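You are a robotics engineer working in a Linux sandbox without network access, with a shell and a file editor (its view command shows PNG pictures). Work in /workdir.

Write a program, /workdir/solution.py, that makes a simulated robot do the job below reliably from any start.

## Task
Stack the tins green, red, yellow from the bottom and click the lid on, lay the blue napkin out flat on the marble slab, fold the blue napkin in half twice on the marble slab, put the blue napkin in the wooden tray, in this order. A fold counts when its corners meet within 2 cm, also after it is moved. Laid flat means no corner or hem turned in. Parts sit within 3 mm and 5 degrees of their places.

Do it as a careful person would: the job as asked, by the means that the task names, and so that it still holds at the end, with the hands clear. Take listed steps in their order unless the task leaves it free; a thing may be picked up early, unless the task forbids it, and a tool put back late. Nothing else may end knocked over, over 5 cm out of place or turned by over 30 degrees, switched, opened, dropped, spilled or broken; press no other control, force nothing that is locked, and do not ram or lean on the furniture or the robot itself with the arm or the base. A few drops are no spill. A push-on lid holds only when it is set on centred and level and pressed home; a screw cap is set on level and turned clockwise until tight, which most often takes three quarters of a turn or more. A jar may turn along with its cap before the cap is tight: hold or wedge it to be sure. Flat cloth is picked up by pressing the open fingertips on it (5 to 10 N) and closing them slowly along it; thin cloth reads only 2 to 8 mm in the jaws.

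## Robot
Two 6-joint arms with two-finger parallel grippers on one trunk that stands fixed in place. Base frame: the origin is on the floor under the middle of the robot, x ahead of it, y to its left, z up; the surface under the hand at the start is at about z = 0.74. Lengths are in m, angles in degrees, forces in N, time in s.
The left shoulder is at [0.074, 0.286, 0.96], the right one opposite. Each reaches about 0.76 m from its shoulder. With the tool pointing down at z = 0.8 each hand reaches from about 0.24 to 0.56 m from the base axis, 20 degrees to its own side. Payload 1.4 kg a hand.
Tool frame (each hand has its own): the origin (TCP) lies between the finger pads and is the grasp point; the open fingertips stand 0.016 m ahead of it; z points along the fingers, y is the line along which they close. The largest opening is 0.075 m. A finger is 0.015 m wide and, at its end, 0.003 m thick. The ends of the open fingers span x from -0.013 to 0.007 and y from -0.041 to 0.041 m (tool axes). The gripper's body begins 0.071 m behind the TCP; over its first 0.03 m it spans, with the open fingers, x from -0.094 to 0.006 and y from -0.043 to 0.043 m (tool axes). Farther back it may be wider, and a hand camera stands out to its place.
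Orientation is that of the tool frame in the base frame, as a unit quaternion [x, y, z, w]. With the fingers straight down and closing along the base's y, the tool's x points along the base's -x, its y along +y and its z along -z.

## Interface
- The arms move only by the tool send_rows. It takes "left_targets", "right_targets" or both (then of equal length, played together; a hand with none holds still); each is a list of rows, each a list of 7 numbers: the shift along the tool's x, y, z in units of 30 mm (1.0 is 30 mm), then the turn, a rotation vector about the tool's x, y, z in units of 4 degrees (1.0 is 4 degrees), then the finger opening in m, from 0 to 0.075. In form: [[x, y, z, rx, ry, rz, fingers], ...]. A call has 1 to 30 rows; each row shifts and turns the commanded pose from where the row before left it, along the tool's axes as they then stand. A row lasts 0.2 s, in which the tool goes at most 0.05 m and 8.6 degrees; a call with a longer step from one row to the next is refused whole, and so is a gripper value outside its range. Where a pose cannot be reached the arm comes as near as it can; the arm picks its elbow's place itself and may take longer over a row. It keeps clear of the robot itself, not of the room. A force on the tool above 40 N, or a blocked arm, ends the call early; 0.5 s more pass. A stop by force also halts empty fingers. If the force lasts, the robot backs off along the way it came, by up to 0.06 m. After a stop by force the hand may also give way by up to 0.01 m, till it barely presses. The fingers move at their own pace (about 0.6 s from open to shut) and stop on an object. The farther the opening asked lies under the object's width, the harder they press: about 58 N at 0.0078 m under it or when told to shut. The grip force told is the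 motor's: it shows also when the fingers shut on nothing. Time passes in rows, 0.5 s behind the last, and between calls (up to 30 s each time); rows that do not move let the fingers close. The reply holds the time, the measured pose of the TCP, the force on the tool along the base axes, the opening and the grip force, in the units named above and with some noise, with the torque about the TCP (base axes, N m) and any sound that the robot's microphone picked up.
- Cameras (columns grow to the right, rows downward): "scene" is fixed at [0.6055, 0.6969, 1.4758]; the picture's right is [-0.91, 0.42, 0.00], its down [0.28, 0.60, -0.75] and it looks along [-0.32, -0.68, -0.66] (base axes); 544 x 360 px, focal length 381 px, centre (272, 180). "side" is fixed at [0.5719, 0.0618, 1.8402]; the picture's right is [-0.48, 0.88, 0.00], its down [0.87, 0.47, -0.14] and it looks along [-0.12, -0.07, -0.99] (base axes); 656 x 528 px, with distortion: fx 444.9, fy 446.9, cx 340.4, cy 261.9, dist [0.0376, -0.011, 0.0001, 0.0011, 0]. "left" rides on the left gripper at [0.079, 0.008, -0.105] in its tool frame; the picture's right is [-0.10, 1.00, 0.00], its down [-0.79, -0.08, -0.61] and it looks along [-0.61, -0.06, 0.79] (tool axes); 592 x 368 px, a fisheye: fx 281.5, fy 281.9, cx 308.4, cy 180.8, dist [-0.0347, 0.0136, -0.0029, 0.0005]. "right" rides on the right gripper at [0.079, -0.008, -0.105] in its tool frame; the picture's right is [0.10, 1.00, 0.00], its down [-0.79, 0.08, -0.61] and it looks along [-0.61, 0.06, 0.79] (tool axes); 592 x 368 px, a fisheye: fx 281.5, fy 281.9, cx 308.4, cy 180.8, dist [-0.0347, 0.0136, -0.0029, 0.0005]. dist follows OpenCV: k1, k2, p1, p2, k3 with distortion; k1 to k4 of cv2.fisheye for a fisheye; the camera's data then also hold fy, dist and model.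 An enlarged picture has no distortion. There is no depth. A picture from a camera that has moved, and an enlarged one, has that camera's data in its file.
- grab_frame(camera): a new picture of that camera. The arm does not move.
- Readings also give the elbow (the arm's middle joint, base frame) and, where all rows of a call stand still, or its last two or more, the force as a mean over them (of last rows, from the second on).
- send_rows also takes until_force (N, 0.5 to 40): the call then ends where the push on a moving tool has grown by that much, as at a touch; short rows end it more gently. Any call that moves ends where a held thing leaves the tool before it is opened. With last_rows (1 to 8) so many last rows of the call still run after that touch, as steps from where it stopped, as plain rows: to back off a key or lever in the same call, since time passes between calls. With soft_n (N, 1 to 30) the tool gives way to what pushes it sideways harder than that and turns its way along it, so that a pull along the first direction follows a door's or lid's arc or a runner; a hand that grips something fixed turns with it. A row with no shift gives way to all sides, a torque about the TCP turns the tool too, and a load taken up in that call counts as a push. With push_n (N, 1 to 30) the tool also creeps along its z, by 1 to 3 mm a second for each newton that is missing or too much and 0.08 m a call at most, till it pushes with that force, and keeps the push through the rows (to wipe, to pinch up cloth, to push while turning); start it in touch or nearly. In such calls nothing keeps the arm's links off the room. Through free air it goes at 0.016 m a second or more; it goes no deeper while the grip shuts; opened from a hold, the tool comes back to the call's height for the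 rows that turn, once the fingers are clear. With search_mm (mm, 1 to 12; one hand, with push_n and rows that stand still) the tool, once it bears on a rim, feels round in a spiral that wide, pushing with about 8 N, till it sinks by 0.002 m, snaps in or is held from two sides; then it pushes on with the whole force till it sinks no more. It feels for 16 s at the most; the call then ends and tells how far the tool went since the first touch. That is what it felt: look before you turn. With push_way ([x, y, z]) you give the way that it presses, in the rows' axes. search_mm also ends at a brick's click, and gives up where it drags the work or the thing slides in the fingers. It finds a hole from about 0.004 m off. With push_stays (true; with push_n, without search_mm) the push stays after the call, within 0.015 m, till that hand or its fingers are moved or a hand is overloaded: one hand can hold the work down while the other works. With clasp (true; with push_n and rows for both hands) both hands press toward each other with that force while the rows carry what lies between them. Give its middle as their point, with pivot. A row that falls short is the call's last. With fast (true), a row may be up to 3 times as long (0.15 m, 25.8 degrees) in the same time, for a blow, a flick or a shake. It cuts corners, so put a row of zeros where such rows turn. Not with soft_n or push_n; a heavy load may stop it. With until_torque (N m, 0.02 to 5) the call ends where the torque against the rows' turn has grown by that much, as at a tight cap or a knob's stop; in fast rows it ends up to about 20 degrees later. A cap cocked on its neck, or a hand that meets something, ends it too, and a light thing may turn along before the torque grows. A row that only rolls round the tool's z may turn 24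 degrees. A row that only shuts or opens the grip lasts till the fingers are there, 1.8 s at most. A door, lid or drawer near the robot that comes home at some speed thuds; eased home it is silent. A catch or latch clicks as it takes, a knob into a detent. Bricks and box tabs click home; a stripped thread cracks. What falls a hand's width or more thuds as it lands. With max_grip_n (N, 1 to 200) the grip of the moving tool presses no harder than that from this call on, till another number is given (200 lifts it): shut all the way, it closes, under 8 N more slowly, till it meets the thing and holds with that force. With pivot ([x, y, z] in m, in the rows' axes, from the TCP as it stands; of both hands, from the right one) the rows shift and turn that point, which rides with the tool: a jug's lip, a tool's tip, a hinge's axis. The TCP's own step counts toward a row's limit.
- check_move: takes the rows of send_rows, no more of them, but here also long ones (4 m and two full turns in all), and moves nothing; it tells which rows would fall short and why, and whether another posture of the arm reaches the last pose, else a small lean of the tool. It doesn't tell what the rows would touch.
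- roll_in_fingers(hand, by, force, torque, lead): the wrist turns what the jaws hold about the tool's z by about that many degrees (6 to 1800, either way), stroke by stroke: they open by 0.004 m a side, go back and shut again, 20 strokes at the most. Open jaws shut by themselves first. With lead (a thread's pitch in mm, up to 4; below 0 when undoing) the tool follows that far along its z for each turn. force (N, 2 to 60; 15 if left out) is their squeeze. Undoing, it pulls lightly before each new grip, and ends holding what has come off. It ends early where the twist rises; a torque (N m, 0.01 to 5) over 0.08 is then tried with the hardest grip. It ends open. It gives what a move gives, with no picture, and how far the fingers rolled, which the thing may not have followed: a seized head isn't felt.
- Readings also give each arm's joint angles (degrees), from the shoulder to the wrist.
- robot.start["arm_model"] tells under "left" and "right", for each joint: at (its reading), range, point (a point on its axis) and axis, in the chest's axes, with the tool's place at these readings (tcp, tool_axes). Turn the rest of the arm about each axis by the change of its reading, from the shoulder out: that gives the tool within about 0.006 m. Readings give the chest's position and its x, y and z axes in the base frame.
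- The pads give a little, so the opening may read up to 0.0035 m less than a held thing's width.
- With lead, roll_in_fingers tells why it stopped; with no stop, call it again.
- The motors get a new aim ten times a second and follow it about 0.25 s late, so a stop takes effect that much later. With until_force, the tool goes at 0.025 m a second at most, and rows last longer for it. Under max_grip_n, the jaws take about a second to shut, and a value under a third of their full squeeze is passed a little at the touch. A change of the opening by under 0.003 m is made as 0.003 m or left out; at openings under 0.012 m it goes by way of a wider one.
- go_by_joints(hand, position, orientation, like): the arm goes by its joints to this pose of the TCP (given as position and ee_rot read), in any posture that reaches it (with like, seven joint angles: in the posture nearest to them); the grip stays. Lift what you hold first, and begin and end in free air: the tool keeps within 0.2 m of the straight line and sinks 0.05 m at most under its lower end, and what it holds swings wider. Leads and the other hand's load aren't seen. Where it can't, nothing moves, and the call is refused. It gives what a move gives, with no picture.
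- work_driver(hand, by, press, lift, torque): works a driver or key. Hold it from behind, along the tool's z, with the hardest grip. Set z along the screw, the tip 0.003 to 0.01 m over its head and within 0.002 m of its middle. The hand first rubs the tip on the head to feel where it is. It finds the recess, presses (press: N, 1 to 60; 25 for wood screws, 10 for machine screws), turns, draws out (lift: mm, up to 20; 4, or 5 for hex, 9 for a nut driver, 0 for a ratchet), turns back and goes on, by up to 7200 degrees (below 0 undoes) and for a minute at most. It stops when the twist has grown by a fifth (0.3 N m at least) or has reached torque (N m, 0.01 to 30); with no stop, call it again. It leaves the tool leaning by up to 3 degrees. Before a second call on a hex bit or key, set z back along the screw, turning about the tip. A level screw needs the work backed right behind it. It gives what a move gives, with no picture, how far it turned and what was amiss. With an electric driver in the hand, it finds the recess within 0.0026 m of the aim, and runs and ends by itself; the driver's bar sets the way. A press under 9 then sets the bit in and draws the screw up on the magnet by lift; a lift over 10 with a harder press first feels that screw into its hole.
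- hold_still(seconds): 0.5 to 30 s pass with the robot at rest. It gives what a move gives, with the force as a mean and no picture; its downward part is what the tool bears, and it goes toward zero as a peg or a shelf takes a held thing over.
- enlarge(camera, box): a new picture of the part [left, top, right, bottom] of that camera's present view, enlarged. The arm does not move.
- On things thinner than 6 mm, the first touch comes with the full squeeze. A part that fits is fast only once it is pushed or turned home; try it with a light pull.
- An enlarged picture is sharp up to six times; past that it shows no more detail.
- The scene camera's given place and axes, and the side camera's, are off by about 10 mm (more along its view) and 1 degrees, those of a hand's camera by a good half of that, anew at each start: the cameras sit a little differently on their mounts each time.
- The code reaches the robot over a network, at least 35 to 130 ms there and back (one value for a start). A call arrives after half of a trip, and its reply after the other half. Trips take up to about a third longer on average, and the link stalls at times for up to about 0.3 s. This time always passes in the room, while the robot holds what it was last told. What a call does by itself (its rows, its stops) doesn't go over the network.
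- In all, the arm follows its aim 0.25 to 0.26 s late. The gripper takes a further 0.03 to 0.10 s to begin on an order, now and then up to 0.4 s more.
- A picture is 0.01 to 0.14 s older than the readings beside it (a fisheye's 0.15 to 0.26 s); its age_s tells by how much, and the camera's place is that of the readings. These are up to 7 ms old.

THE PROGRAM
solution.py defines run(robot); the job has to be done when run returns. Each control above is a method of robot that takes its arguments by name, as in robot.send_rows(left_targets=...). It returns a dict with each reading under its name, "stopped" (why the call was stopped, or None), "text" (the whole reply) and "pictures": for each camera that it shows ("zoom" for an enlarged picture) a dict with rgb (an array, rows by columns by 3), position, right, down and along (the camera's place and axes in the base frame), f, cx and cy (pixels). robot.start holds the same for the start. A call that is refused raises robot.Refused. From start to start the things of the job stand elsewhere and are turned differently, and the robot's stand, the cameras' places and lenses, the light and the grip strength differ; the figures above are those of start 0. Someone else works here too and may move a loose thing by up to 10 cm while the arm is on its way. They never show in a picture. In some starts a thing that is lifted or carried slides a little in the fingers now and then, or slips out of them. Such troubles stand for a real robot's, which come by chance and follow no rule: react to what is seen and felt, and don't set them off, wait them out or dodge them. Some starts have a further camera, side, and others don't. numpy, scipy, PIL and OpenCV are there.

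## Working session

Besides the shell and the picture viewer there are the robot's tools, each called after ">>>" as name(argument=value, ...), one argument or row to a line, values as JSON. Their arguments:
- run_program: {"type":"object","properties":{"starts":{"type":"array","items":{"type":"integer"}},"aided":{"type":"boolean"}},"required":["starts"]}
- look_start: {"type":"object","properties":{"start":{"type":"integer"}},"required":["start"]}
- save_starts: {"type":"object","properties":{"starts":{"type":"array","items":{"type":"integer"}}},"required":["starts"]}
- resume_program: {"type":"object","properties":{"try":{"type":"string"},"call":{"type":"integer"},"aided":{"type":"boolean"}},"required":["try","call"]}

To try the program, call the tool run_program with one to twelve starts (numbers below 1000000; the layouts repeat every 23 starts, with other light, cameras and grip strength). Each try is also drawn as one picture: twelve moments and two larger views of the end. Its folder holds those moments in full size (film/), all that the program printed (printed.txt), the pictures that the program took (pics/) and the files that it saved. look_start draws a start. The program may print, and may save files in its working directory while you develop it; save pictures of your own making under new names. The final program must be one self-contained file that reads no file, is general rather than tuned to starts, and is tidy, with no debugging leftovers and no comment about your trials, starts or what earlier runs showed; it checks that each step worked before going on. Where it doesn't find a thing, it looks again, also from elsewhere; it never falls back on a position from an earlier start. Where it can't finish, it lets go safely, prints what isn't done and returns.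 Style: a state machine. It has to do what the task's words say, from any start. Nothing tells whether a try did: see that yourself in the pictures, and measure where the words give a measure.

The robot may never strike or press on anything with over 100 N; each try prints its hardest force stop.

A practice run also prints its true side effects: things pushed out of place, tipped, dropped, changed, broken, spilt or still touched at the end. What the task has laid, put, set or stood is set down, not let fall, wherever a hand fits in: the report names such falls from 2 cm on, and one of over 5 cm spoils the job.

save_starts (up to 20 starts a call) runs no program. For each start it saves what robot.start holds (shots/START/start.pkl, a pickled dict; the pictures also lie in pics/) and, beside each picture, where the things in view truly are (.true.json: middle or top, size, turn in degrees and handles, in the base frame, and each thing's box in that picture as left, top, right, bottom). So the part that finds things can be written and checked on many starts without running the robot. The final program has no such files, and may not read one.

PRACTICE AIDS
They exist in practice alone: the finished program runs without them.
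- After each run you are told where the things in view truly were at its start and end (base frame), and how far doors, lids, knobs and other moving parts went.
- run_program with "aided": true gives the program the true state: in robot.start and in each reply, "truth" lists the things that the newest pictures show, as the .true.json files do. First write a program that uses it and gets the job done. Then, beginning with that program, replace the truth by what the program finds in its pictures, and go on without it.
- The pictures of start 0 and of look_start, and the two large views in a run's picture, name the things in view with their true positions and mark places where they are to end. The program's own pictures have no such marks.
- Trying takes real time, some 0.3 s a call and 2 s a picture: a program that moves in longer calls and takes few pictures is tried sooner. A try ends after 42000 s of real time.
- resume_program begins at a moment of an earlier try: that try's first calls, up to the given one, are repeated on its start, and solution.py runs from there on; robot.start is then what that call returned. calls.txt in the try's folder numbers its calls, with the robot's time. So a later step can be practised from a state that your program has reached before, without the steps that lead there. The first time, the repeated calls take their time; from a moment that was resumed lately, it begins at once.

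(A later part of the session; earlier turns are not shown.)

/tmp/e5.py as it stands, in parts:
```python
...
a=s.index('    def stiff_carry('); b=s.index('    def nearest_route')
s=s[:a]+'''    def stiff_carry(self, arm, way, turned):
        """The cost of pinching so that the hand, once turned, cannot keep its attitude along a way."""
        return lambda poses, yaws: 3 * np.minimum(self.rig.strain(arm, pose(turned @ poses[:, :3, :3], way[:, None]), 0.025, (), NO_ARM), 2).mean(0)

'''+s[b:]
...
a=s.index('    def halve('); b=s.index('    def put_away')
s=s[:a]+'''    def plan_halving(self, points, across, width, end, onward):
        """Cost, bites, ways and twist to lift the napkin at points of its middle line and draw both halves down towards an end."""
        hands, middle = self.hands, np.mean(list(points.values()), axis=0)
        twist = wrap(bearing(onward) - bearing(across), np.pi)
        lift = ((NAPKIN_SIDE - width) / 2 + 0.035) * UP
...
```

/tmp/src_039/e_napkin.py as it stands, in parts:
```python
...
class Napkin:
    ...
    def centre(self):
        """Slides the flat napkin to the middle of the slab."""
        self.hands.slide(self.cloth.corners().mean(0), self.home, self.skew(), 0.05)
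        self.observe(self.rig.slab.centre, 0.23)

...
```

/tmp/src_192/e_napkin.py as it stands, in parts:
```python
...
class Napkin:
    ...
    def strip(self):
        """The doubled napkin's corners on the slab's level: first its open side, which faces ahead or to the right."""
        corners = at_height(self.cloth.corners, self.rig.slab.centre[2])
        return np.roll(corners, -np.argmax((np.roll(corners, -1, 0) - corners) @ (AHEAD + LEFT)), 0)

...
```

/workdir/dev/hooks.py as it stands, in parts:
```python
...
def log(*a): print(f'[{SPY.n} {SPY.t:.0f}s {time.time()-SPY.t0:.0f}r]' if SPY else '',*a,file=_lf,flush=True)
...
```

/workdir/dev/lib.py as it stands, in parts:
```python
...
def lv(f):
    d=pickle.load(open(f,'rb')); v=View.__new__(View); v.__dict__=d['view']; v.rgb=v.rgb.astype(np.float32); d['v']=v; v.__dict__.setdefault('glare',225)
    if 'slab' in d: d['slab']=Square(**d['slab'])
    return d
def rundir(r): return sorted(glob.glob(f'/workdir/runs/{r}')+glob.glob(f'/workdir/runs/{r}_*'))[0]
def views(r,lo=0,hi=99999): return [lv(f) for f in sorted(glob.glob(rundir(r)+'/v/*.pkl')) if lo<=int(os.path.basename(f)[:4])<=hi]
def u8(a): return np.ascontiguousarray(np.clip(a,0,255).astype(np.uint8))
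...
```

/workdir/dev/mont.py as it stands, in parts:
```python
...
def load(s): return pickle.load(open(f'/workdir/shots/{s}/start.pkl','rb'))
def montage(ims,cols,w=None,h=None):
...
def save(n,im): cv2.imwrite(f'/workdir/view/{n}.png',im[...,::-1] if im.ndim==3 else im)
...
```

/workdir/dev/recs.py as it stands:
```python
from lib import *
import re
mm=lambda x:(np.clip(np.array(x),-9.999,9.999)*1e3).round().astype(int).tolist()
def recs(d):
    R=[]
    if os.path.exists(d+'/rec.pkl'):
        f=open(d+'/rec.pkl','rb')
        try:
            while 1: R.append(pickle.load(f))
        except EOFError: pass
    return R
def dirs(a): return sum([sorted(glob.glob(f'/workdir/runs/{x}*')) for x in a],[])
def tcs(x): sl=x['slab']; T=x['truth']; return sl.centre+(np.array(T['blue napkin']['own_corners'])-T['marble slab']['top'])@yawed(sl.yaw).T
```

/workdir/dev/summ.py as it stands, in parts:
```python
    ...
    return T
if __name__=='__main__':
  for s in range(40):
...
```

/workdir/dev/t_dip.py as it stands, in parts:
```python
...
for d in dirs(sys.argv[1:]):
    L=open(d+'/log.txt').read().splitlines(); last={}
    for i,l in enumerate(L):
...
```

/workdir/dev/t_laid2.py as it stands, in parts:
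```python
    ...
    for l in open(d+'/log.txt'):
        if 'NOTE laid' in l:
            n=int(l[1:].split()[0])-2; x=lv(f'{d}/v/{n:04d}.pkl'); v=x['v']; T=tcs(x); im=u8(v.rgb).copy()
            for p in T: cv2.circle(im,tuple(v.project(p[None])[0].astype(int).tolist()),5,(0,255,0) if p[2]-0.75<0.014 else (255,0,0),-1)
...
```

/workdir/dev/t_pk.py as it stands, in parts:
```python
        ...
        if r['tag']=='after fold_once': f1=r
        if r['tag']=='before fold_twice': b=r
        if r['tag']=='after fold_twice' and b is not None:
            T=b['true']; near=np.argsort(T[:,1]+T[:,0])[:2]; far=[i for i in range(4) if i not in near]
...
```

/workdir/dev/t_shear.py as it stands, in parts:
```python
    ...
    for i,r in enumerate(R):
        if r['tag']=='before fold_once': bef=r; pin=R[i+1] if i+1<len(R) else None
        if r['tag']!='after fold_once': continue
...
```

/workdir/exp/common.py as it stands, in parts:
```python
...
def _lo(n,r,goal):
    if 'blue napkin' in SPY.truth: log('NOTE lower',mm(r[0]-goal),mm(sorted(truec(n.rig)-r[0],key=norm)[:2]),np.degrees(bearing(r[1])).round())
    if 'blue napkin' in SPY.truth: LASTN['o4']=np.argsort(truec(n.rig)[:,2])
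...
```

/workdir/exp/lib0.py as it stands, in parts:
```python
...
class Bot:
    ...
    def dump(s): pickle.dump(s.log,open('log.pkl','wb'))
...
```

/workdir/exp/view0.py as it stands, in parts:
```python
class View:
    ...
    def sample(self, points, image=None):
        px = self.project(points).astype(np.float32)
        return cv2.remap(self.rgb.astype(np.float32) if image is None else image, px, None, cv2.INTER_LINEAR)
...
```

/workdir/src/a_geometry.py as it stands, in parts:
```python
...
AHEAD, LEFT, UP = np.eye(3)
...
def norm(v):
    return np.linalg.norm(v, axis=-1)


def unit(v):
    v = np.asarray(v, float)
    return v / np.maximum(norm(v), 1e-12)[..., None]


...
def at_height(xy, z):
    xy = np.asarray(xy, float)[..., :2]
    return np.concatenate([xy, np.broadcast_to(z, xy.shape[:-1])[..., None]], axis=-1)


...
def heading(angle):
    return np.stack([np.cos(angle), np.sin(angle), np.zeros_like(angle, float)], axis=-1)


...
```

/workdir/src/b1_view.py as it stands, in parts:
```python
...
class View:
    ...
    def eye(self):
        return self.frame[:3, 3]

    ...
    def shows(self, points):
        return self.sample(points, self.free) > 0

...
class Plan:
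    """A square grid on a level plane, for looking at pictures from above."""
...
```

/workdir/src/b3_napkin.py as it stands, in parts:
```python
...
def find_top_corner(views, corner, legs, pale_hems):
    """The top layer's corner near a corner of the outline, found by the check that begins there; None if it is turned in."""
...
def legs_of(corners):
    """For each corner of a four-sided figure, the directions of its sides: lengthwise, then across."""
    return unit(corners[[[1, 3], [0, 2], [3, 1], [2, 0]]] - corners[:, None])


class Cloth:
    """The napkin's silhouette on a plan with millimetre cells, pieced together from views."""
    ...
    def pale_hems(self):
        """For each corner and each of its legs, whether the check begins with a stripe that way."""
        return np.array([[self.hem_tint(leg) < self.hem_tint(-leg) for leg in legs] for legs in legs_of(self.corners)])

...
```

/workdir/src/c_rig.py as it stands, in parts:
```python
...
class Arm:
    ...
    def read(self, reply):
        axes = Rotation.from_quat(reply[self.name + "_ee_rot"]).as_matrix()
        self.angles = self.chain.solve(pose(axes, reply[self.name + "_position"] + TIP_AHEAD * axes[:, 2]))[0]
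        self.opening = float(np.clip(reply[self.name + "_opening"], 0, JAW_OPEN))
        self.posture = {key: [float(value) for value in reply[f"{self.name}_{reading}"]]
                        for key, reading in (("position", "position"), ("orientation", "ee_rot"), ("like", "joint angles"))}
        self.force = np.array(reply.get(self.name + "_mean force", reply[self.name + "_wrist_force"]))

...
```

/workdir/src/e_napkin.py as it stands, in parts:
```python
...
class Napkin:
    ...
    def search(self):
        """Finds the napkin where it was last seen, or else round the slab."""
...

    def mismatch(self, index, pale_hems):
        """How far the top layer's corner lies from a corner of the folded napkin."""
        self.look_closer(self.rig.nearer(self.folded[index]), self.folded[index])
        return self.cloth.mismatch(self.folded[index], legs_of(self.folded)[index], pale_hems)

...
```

```bash
cd /workdir/dev && cat > t_laid3.py <<'E'
from recs import *
ims=[]
for d in dirs(sys.argv[1:]):
    L=open(d+'/log.txt').read().splitlines()
    for l in L:
        if 'NOTE lower' in l: b=np.radians([float(x) for x in l.split('[')[-1].strip(']').split()]); legs=heading(b)
        if 'NOTE laid' in l:
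            n=int(l[1:].split()[0]); x=lv(f'{d}/v/{n:04d}.pkl'); v=x['v']; T=tcs(x); tip=x['hand'][:3,3]; sl=x['slab']
            e=at_height(tip-np.array([0.025,0.009])@legs,sl.centre[2]+0.001)
            P=e+np.dstack(np.meshgrid(np.arange(0.06,-0.04,-0.0003),np.arange(-0.04,0.05,0.0003)))@legs[::-1]
            im=u8(v.sample(P)*1.4*(0.5+0.5*v.shows(P))[...,None])
            px=lambda p:(int((0.06-(p-e)@legs[1])/0.0003),int((0.04+(p-e)@legs[0])/0.0003))
            try:
                c=Cloth(Plan(e+0.03*legs.sum(0),0.08,0.001),[v])
                for p in c.outline: cv2.circle(im,px(p),1,(255,255,0),-1)
            except Setback as s: print(s)
            for p in T: cv2.circle(im,px(p),4,(0,255,0) if p[2]-sl.centre[2]<0.0115 else (255,0,0),-1)
            cv2.drawMarker(im,px(e),(255,0,255),0,12)
            cv2.putText(im,f"{d.split('start')[1]}@{n} eye{mm(v.eye-e)}",(1,14),0,0.5,(255,0,0),1); ims.append(im)
print(len(ims)); save('v',montage(ims[:20],5))
E
python3 t_laid3.py 225 224
```

```text
the napkin is not in sight
the napkin is not in sight
the napkin is not in sight
the napkin is not in sight
the napkin is not in sight
the napkin is not in sight
the napkin is not in sight
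28
```

View /workdir/view/v.png

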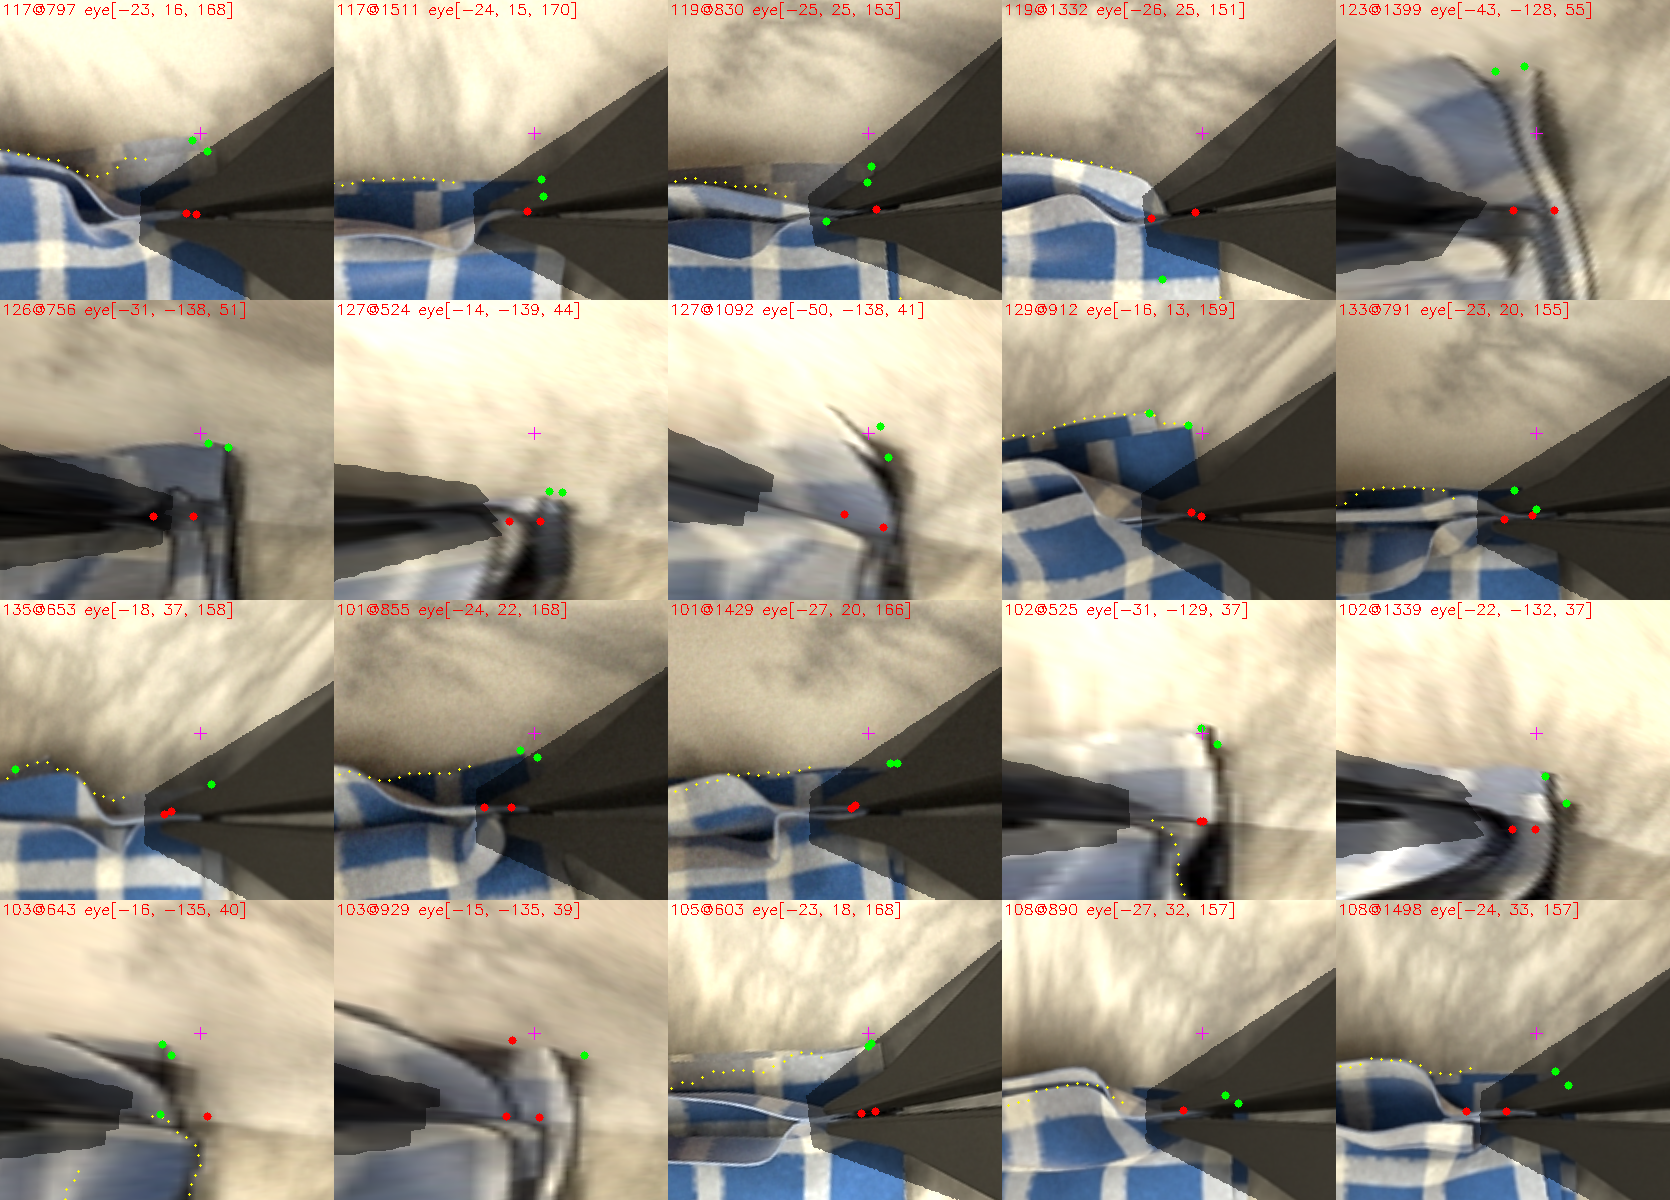

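```bash
cd /workdir/dev && cat > t_parts.py <<'E'
from recs import *
for d in dirs(sys.argv[1:]):
    L=open(d+'/log.txt').read().splitlines(); bias=0; rv=None
    for l in L:
        if 'NOTE lower' in l: b=[float(x) for x in l.split('[')[-1].strip(']').split()]; lo=np.array(eval(re.search(r'\[\[.*\]\]',l)[0])); rv=None; dr=eval(re.search(r'lower (\[.*?\])',l)[1])
        if 'NOTE review' in l: rv=np.array(eval(re.search(r'\[\[.*\]\]',l)[0]))
        if 'NOTE bias' in l: bias=float(l.split()[-1])*1e3
        g=lambda:[np.array(eval(re.search(p,l)[1])) for p in(r'tip (\[.*?\])',r'low (\[\[.*?\]\])',r'top (\[\[.*?\]\])')]
        if 'NOTE laid' in l:
            tip,low,top=g(); n=int(l[1:].split()[0]); x=lv(f'{d}/v/{n:04d}.pkl'); up=x['v'].eye[2]>0.85
        if 'NOTE final' in l:
            _,low2,top2=g(); r=lambda a:np.round(a[...,:2]).astype(int).tolist(); e=lo if rv is None else rv
            print(d.split('/')[-1][4:],n,'up  ' if up else 'side','ang',b[1]-90,'at',dr[:2],'lower',r(lo.mean(0)),'review',rv is not None and r(rv.mean(0)),'drag',r(low.mean(0)-e.mean(0)),'tip',r(tip),'inhand',r(top.mean(0)-tip),'top-tip',r(top2.mean(0)-tip),'lowmove',r((low2-low).mean(0)),'FINAL',r((top2-low2).mean(0)))
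E
python3 t_parts.py 224 225 | sed 's/, /,/g'; diff ../bak/224/src/e_napkin.py ../src/e_napkin.py 2>/dev/null | head -120; ls ../bak
```

```text
start101 855 up   ang -1.0 at [-2,5] lower [-4,-4] review False drag [12,6] tip [-10,9] inhand [2,2] top-tip [31,-10] lowmove [0,-6] FINAL [12,3]
start101 1429 up   ang 7.0 at [-1,36] lower [-2,-8] review False drag [8,2] tip [-11,8] inhand [2,-4] top-tip [26,-8] lowmove [0,-2] FINAL [8,7]
start102 525 side ang 1.0 at [-3,14] lower [4,3] review False drag [10,-2] tip [-10,12] inhand [-1,-10] top-tip [23,-22] lowmove [4,-2] FINAL [-6,-9]
start102 1339 side ang 8.0 at [-2,53] lower [-4,-2] review False drag [2,-2] tip [-12,9] inhand [-4,-6] top-tip [18,-8] lowmove [0,-2] FINAL [8,8]
start103 643 side ang 7.0 at [0,34] lower [2,2] review False drag [8,10] tip [-10,9] inhand [2,-4] top-tip [18,-4] lowmove [0,-4] FINAL [-4,-4]
start103 929 side ang 7.0 at [14,18] lower [-6,2] review False drag [19,0] tip [-9,12] inhand [0,-5] top-tip [20,-15] lowmove [4,-7] FINAL [-6,2]
start105 603 up   ang 5.0 at [-1,25] lower [-2,-2] review False drag [14,4] tip [-10,9] inhand [2,-9] top-tip [23,-14] lowmove [0,-3] FINAL [1,-4]
start108 890 up   ang 7.0 at [-3,43] lower [-2,-7] review False drag [2,-1] tip [-9,9] inhand [3,-3] top-tip [35,-9] lowmove [8,-1] FINAL [20,9]
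start108 1498 up   ang 4.0 at [-10,26] lower [1,-9] review False drag [1,1] tip [-11,8] inhand [2,6] top-tip [29,-2] lowmove [3,-2] FINAL [13,16]
start109 1611 up   ang 4.0 at [-11,22] lower [-8,9] review False drag [-24,74] tip [-10,9] inhand [6,-8] top-tip [13,-12] lowmove [2,-1] FINAL [34,-85]
start110 685 up   ang 7.0 at [0,36] lower [-4,2] review False drag [6,-3] tip [-11,9] inhand [3,-8] top-tip [26,-16] lowmove [-2,-5] FINAL [16,0]
start110 1389 up   ang 6.0 at [6,32] lower [0,4] review False drag [10,0] tip [-8,11] inhand [2,-13] top-tip [22,-18] lowmove [4,-2] FINAL [1,-9]
start92 1375 up   ang 5.0 at [5,11] lower [-12,8] review False drag [24,8] tip [-8,8] inhand [6,-5] top-tip [22,-12] lowmove [-2,-2] FINAL [3,-18]
start93 1016 up   ang 5.0 at [-5,36] lower [-2,-2] review False drag [7,-3] tip [-10,9] inhand [2,-6] top-tip [50,-8] lowmove [34,2] FINAL [0,2]
start96 787 up   ang 6.0 at [3,36] lower [-4,11] review False drag [10,2] tip [-11,9] inhand [2,-5] top-tip [16,-8] lowmove [0,-2] FINAL [0,-10]
start97 1587 side ang -1.0 at [0,-7] lower [-4,9] review False drag [10,1] tip [-9,7] inhand [0,-7] top-tip [22,-12] lowmove [0,-2] FINAL [7,-14]
start99 750 side ang 5.0 at [6,11] lower [-2,2] review False drag [13,3] tip [-11,9] inhand [0,-16] top-tip [28,-34] lowmove [4,-19] FINAL [1,-10]
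start117 797 up   ang 4.0 at [3,20] lower [2,-8] review [2,-2] drag [18,4] tip [-2,9] inhand [2,-6] top-tip [22,-12] lowmove [1,-1] FINAL [-1,-4]
start117 1511 up   ang 7.0 at [-4,47] lower [-4,-7] review [-4,-3] drag [5,0] tip [-10,7] inhand [-57,46] top-tip [-47,44] lowmove [0,0] FINAL [-58,55]
start119 830 up   ang 1.0 at [-6,7] lower [2,6] review [2,2] drag [9,-1] tip [-2,10] inhand [0,-4] top-tip [13,-6] lowmove [0,-2] FINAL [0,4]
start119 1332 up   ang 5.0 at [12,27] lower [-14,10] review [-12,7] drag [1,-2] tip [-3,7] inhand [0,0] top-tip [16,2] lowmove [0,0] FINAL [24,4]
start123 1399 side ang -9.0 at [-16,16] lower [28,0] review [28,1] drag [18,0] tip [3,10] inhand [0,-9] top-tip [28,-10] lowmove [2,1] FINAL [-18,-2]
start126 756 side ang 1.0 at [-1,15] lower [-2,-8] review [-2,-6] drag [15,0] tip [-9,8] inhand [0,-1] top-tip [30,-6] lowmove [-1,-1] FINAL [10,9]
start127 524 side ang 5.0 at [5,25] lower [-2,-7] review [-2,-6] drag [10,2] tip [0,11] inhand [0,-6] top-tip [24,-8] lowmove [-6,-3] FINAL [20,10]
start127 1092 side ang 4.0 at [7,24] lower [2,-2] review [2,-3] drag [11,2] tip [-9,11] inhand [-2,-8] top-tip [28,-8] lowmove [2,-1] FINAL [3,6]
start129 912 up   ang 3.0 at [11,-4] lower [-4,2] review [-4,4] drag [22,6] tip [-12,6] inhand [2,-8] top-tip [22,-14] lowmove [0,0] FINAL [-8,-17]
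start133 791 up   ang 6.0 at [2,20] lower [-6,4] review [-6,1] drag [12,4] tip [0,9] inhand [0,-3] top-tip [22,-6] lowmove [0,0] FINAL [16,-1]
start135 653 up   ang 1.0 at [-3,12] lower [-2,7] review [-2,18] drag [13,10] tip [-1,11] inhand [2,0] top-tip [15,-12] lowmove [2,-2] FINAL [1,-27]
224
225
```

```bash
cd /workdir/dev && cat > t_pk2.py <<'E'
from recs import *
def packets(runs,tags=('after fold_twice',)):
    for d in dirs(runs):
        R=recs(d)
        for i,r in enumerate(R):
            if r['tag']=='before fold_twice':
                T=r['true']; near=np.argsort(T[:,1]+T[:,0])[:2]; far=[i for i in range(4) if i not in near]
                n0,n1=sorted(near,key=lambda i:T[i,2]); f3,f2=sorted(far,key=lambda i:T[i,2])
                if (n1-f2)%2==0: n0,n1=n1,n0
                o=[n0,n1,f2,f3]
                f=[q for q in R[:i] if q['tag']=='before fold_once']
                if f: o=cdist(f[-1]['est'],f[-1]['true']).argmin(1)
            if r['tag'] in tags and R[i-1]['tag']=='mismatch':
                m=R[i-1]; fs=[f for f in sorted(glob.glob(d+'/v/*.pkl')) if int(f[-8:-4])<=m['n']][-2:]
                yield d,r,m,[lv(f)['v'] for f in fs[::-1]],r['true'][o]
if __name__=='__main__':
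  ims=[]; k=int(sys.argv[1])
  for d,r,m,vs,T in list(packets(sys.argv[2:]))[k:k+12]:
    e=m['corner']+0.002*UP; a=unit(m['legs'][0]); legs=np.array([a,np.cross(a,UP)]); s=0.00045
    P=e+np.dstack(np.meshgrid(np.arange(0.17,-0.015,-s),np.arange(-0.015,0.165,s)))@legs[::-1]
    im=u8(np.where(vs[0].shows(P)[...,None],vs[0].sample(P),vs[1].sample(P))*1.3)
    def px(p): p=vs[0].eye+(p-vs[0].eye)*(e[2]-vs[0].eye[2])/(p[2]-vs[0].eye[2]); return (int((0.17-(p-e)@legs[1])/s),int((0.015+(p-e)@legs[0])/s))
    for p,c in zip(T,[(255,0,0),(255,160,0),(0,255,0),(0,110,0)]): cv2.circle(im,px(p),3,c,-1)
    c=r['est']; cv2.putText(im,f"{d.split('start')[1]}@{r['n']} {mm(cdist(T[:,:2],T[:,:2]).max())} e{mm(r['r'])} {mm(norm(np.roll(c,-1,0)-c))}",(1,394),0,0.5,(255,0,0),1); ims.append(im)
  save('v',montage(ims,4))
E
python3 t_pk2.py 0 224 225
```

```text
(no output)
```

View /workdir/view/v.png

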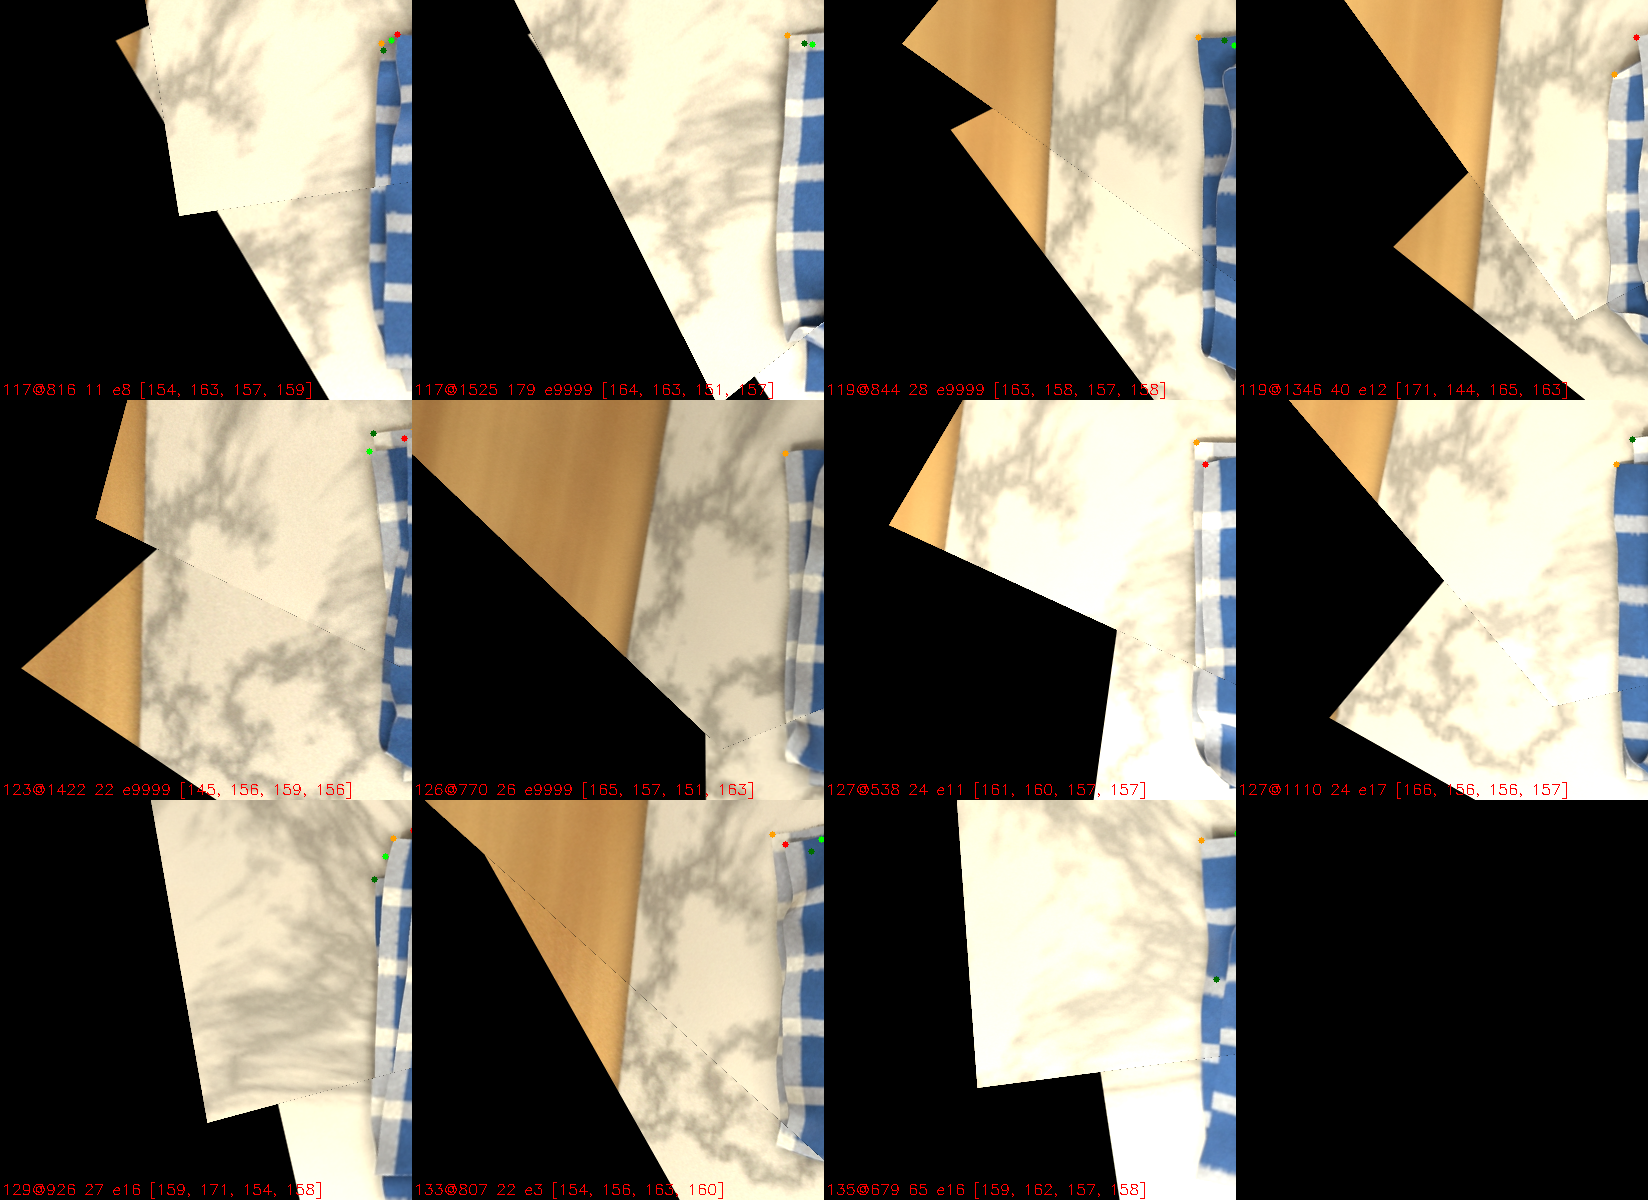

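```bash
cd /workdir/dev && sed -i 's/np.cross(a,UP)/np.cross(UP,a)/' t_pk2.py && python3 - <<'E'
from recs import *
print([ (r['tag'],r['n']) for r in recs('/workdir/runs/224_start101')][:40])
E
python3 t_pk2.py 0 225
```

```text
[('pinched', 329), ('pinched', 369), ('pinched', 389), ('pinched', 409), ('pinched', 433), ('pinched', 452), ('pinched', 469), ('pinched', 496), ('before fold_once', 710), ('pinched', 733), ('find', 753), ('find', 759), ('after fold_once', 759), ('before fold_twice', 799), ('before fold_twice', 817), ('pinched', 840), ('find', 870), ('after fold_twice', 870), ('before line_up', 875), ('after line_up', 894), ('before put_away', 895), ('pinched', 906), ('find', 918), ('after put_away', 918), ('pinched', 941), ('pinched', 957), ('pinched', 984), ('before fold_once', 1206), ('pinched', 1237), ('before fold_once', 1284), ('pinched', 1308), ('find', 1328), ('find', 1334), ('after fold_once', 1334), ('before fold_twice', 1393), ('pinched', 1416), ('find', 1444), ('after fold_twice', 1444), ('before line_up', 1449), ('after line_up', 1465)]
```

View /workdir/view/v.png

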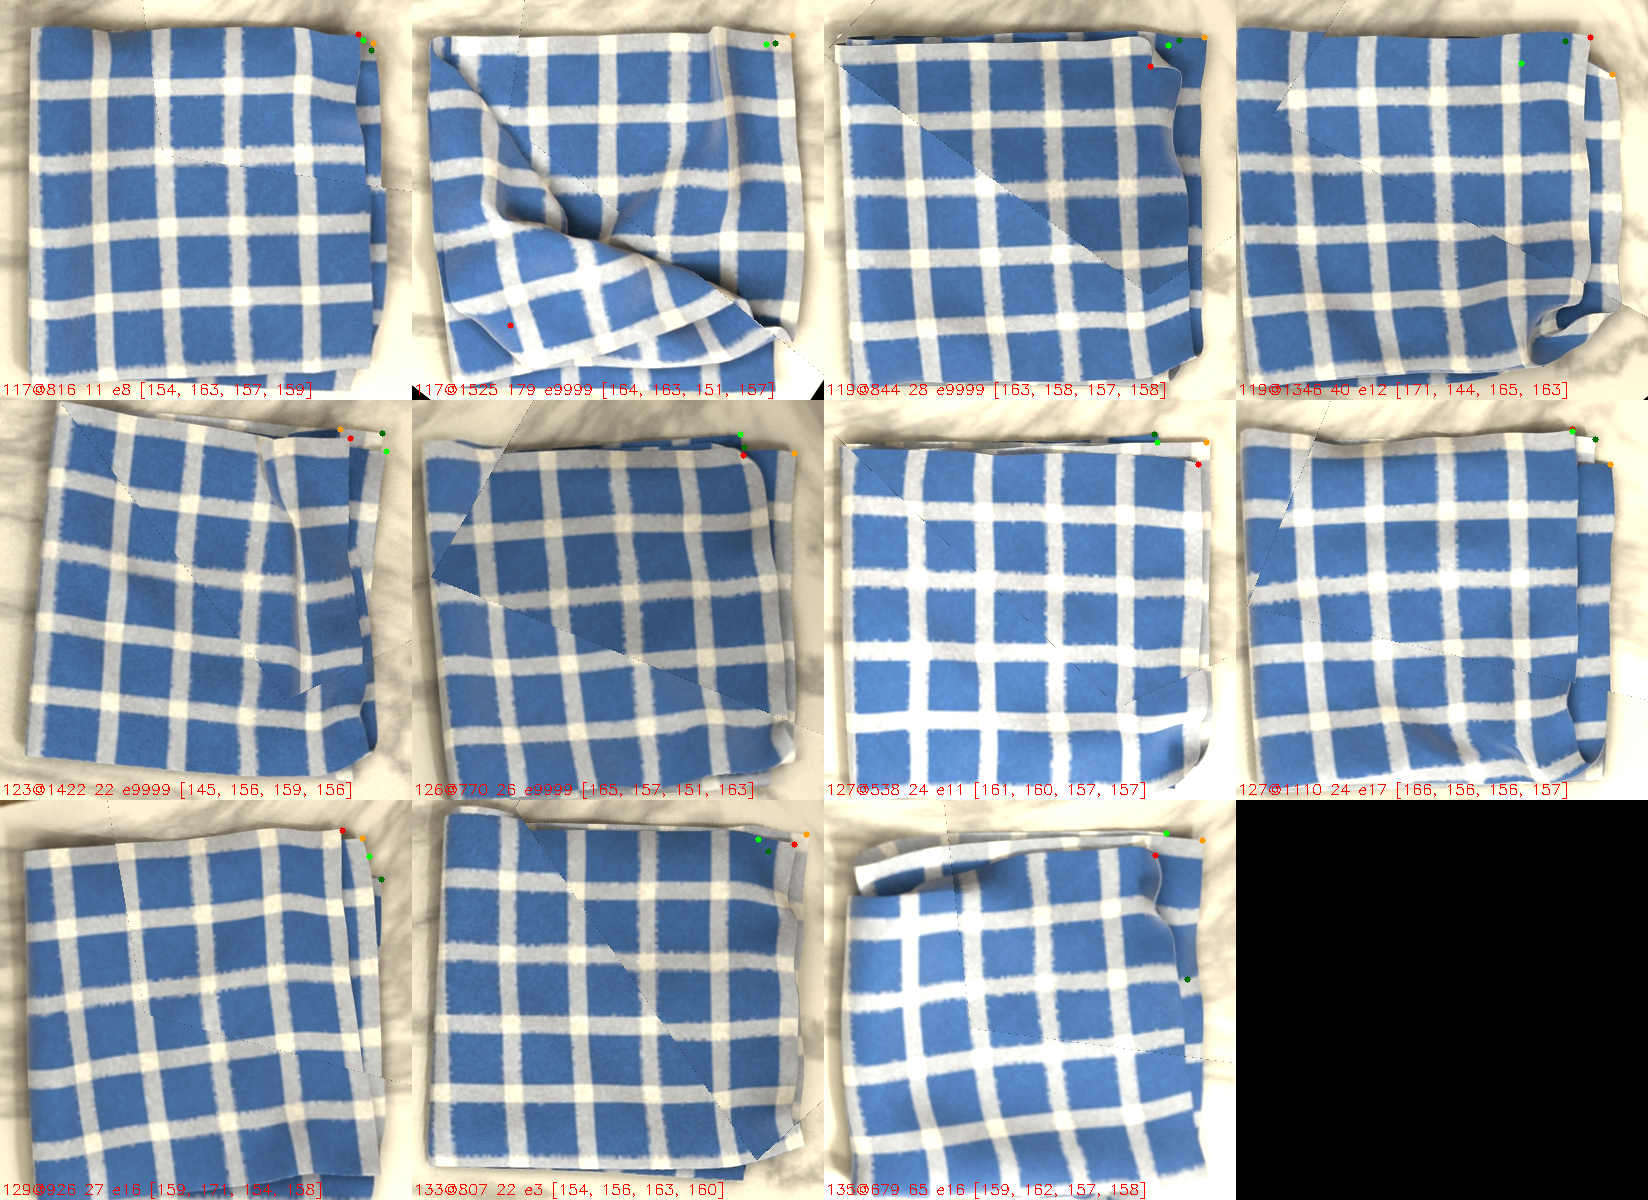

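```bash
cd /workdir/dev && ls; cat > mkpk.py <<'E'
from recs import *
def lastviews(d,n,k):
    fs=[f for f in sorted(glob.glob(d+'/v/*.pkl')) if int(f[-8:-4])<=n][-k:]
    return [lv(f) for f in fs]
def nviews(d,n):
    r=[(int(m[1]),int(m[2])) for m in re.finditer(r'\[(\d+) .*seen \S+ (\d+)',open(d+'/log.txt').read())]
    return [x for x in r if x[0]<=n][-1]
def ground(sl,c,reach=0.3):
    return Plan(at_height(c,sl.centre[2]),reach,0.001)
if __name__=='__main__':
  os.makedirs('pk',exist_ok=True)
  for d in dirs(sys.argv[1:]):
    R=recs(d); o=None
    for i,r in enumerate(R):
        if r['tag']=='before fold_once': b=r
        if r['tag']=='after fold_once':
            o=cdist(b['est'],b['true']).argmin(1); xs=lastviews(d,*nviews(d,b['n']))
            pale=Cloth(ground(xs[0]['slab'],b['est'].mean(0)),[x['v'] for x in xs]).pale_hems()
        if r['tag'] in('after fold_twice','after put_away','after fold_once') and o is not None:
            n,k=nviews(d,r['n']); xs=lastviews(d,n,k); more=[lv(f) for f in sorted(glob.glob(d+'/v/*.pkl')) if n<int(f[-8:-4])<=r['n']]
            xs=more[::-1]+xs
            pickle.dump(dict(d=d,n=r['n'],tag=r['tag'][6:],files=[f"{d}/v/{x['n']:04d}.pkl" for x in xs],true=r['true'][o],pale=pale,est=r['est'],r=r['r']),open(f"pk/{r['tag'][6:]}_{d.split('/')[-1]}_{r['n']}.pkl",'wb'))
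E
python3 mkpk.py 221 224 225; ls pk | cut -d_ -f1-3 | uniq -c
```

```text
cal1.pkl
cal1.py
cal2.py
cal5.pkl
cal5.py
cal6.pkl
ck.py
clothhooks.py
dry.py
dry2.py
dry3.py
dry4.py
ed.py
f1.py
f1b.py
f1c.py
f2.py
ff.py
hooks.py
id2.py
jobhooks.py
kin.py
l.sh
lib.py
logs.sh
m.py
mkexp.sh
mont.py
n.py
naps.py
q.sh
r.py
recs.py
rem.py
seq.py
show.py
summ.py
t.py
t_asym.py
t_bad.py
t_bf.py
t_cloth.py
t_curl.py
t_cyc.py
t_dip.py
t_edge.py
t_even.py
t_f1.py
t_f1b.py
t_f1c.py
t_f2.py
t_f2b.py
t_f2c.py
t_f2d.py
t_fit.py
t_fold.py
t_half.py
t_iron.py
t_kin.py
t_laid.py
t_laid2.py
t_laid3.py
t_lane.py
t_m2.py
t_mem.py
t_mid.py
t_n.py
t_pair.py
t_parts.py
t_pk.py
t_pk2.py
t_relief.py
t_ridge.py
t_sc.py
t_shear.py
t_smoke.py
t_so.py
t_str.py
t_sw.py
t_syn.py
t_tins.py
t_tips.py
t_tmp.py
t_tray.py
t_z.py
tm.py
v.py
v1.py
v2.py
vv.py
x.sh
     27 fold_once_224
     17 fold_once_225
     17 fold_twice_224
     11 fold_twice_225
     12 put_away_224
      7 put_away_225
```

```bash
cd /workdir/dev && cat > t_pk3.py <<'E'
from recs import *
def packets(pat):
    for f in sorted(glob.glob(f'/workdir/dev/pk/{pat}*')):
        p=pickle.load(open(f,'rb')); xs=[lv(g) for g in p['files']]; sl=xs[0]['slab']; z=sl.centre[2]-0.005*(p['tag']=='put_away')
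        c=Cloth(Plan(at_height(p['est'].mean(0),z),0.2,0.001),[x['v'] for x in xs]); co=at_height(c.corners,sl.centre[2])
        if p['tag']!='fold_once': co=np.roll(co,-norm(co-np.median(p['true'],0)).argmin(),0)
        yield p,c,co
def crop(p,c,corner,legs,marks,text,s=0.00025,hi=0.06):
    vs=c.views; e=corner+0.002*UP; T=p['true']
    P=e+np.dstack(np.meshgrid(np.arange(hi,-0.012,-s),np.arange(-0.012,hi,s)))@legs[::-1]
    im=u8(vs[0].sample(P)*1.2); inv=np.linalg.pinv(legs)
    def px(p): p=vs[0].eye+(p-vs[0].eye)*(e[2]-vs[0].eye[2])/(p[2]-vs[0].eye[2]); a,b=(p-e)@inv; return (int((hi-b)/s),int((0.012+a)/s))
    for q in c.outline: cv2.circle(im,px(q),1,(255,255,0),-1)
    for q,col in zip(T,[(255,0,0),(255,160,0),(0,255,0),(0,110,0)]): cv2.circle(im,px(q),3,col,-1)
    for q,col in zip(marks,[(255,0,0),(255,0,255),(0,255,255),(0,0,0)]):
        if q is not None: cv2.drawMarker(im,px(q),col,0,12)
    cv2.putText(im,f"{p['d'].split('start')[1]}@{p['n']} {text}",(1,im.shape[0]-5),0,0.5,(255,0,0),2); return im
if __name__=='__main__':
  ims=[]
  for p,c,co in packets(sys.argv[1]):
    T=p['true']; legs=legs_of(co)[0]; f=find_top_corner(c.views,co[0],legs,p['pale'][0]); e=c.mismatch(co[0],legs,p['pale'][0])
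    ims.append((cdist(T[:,:2],T[:,:2]).max(),crop(p,c,co[0],legs,[f,co[0]],f"t{mm(cdist(T[:,:2],T[:,:2]).max())}/{mm(cdist(T,T).max())} e{mm(e)} z{mm(T[0,2]-co[0,2])}")))
  save('v',montage([i for _,i in sorted(ims,key=lambda x:x[0])],6))
E
python3 t_pk3.py fold_twice
```

```text
(no output)
```

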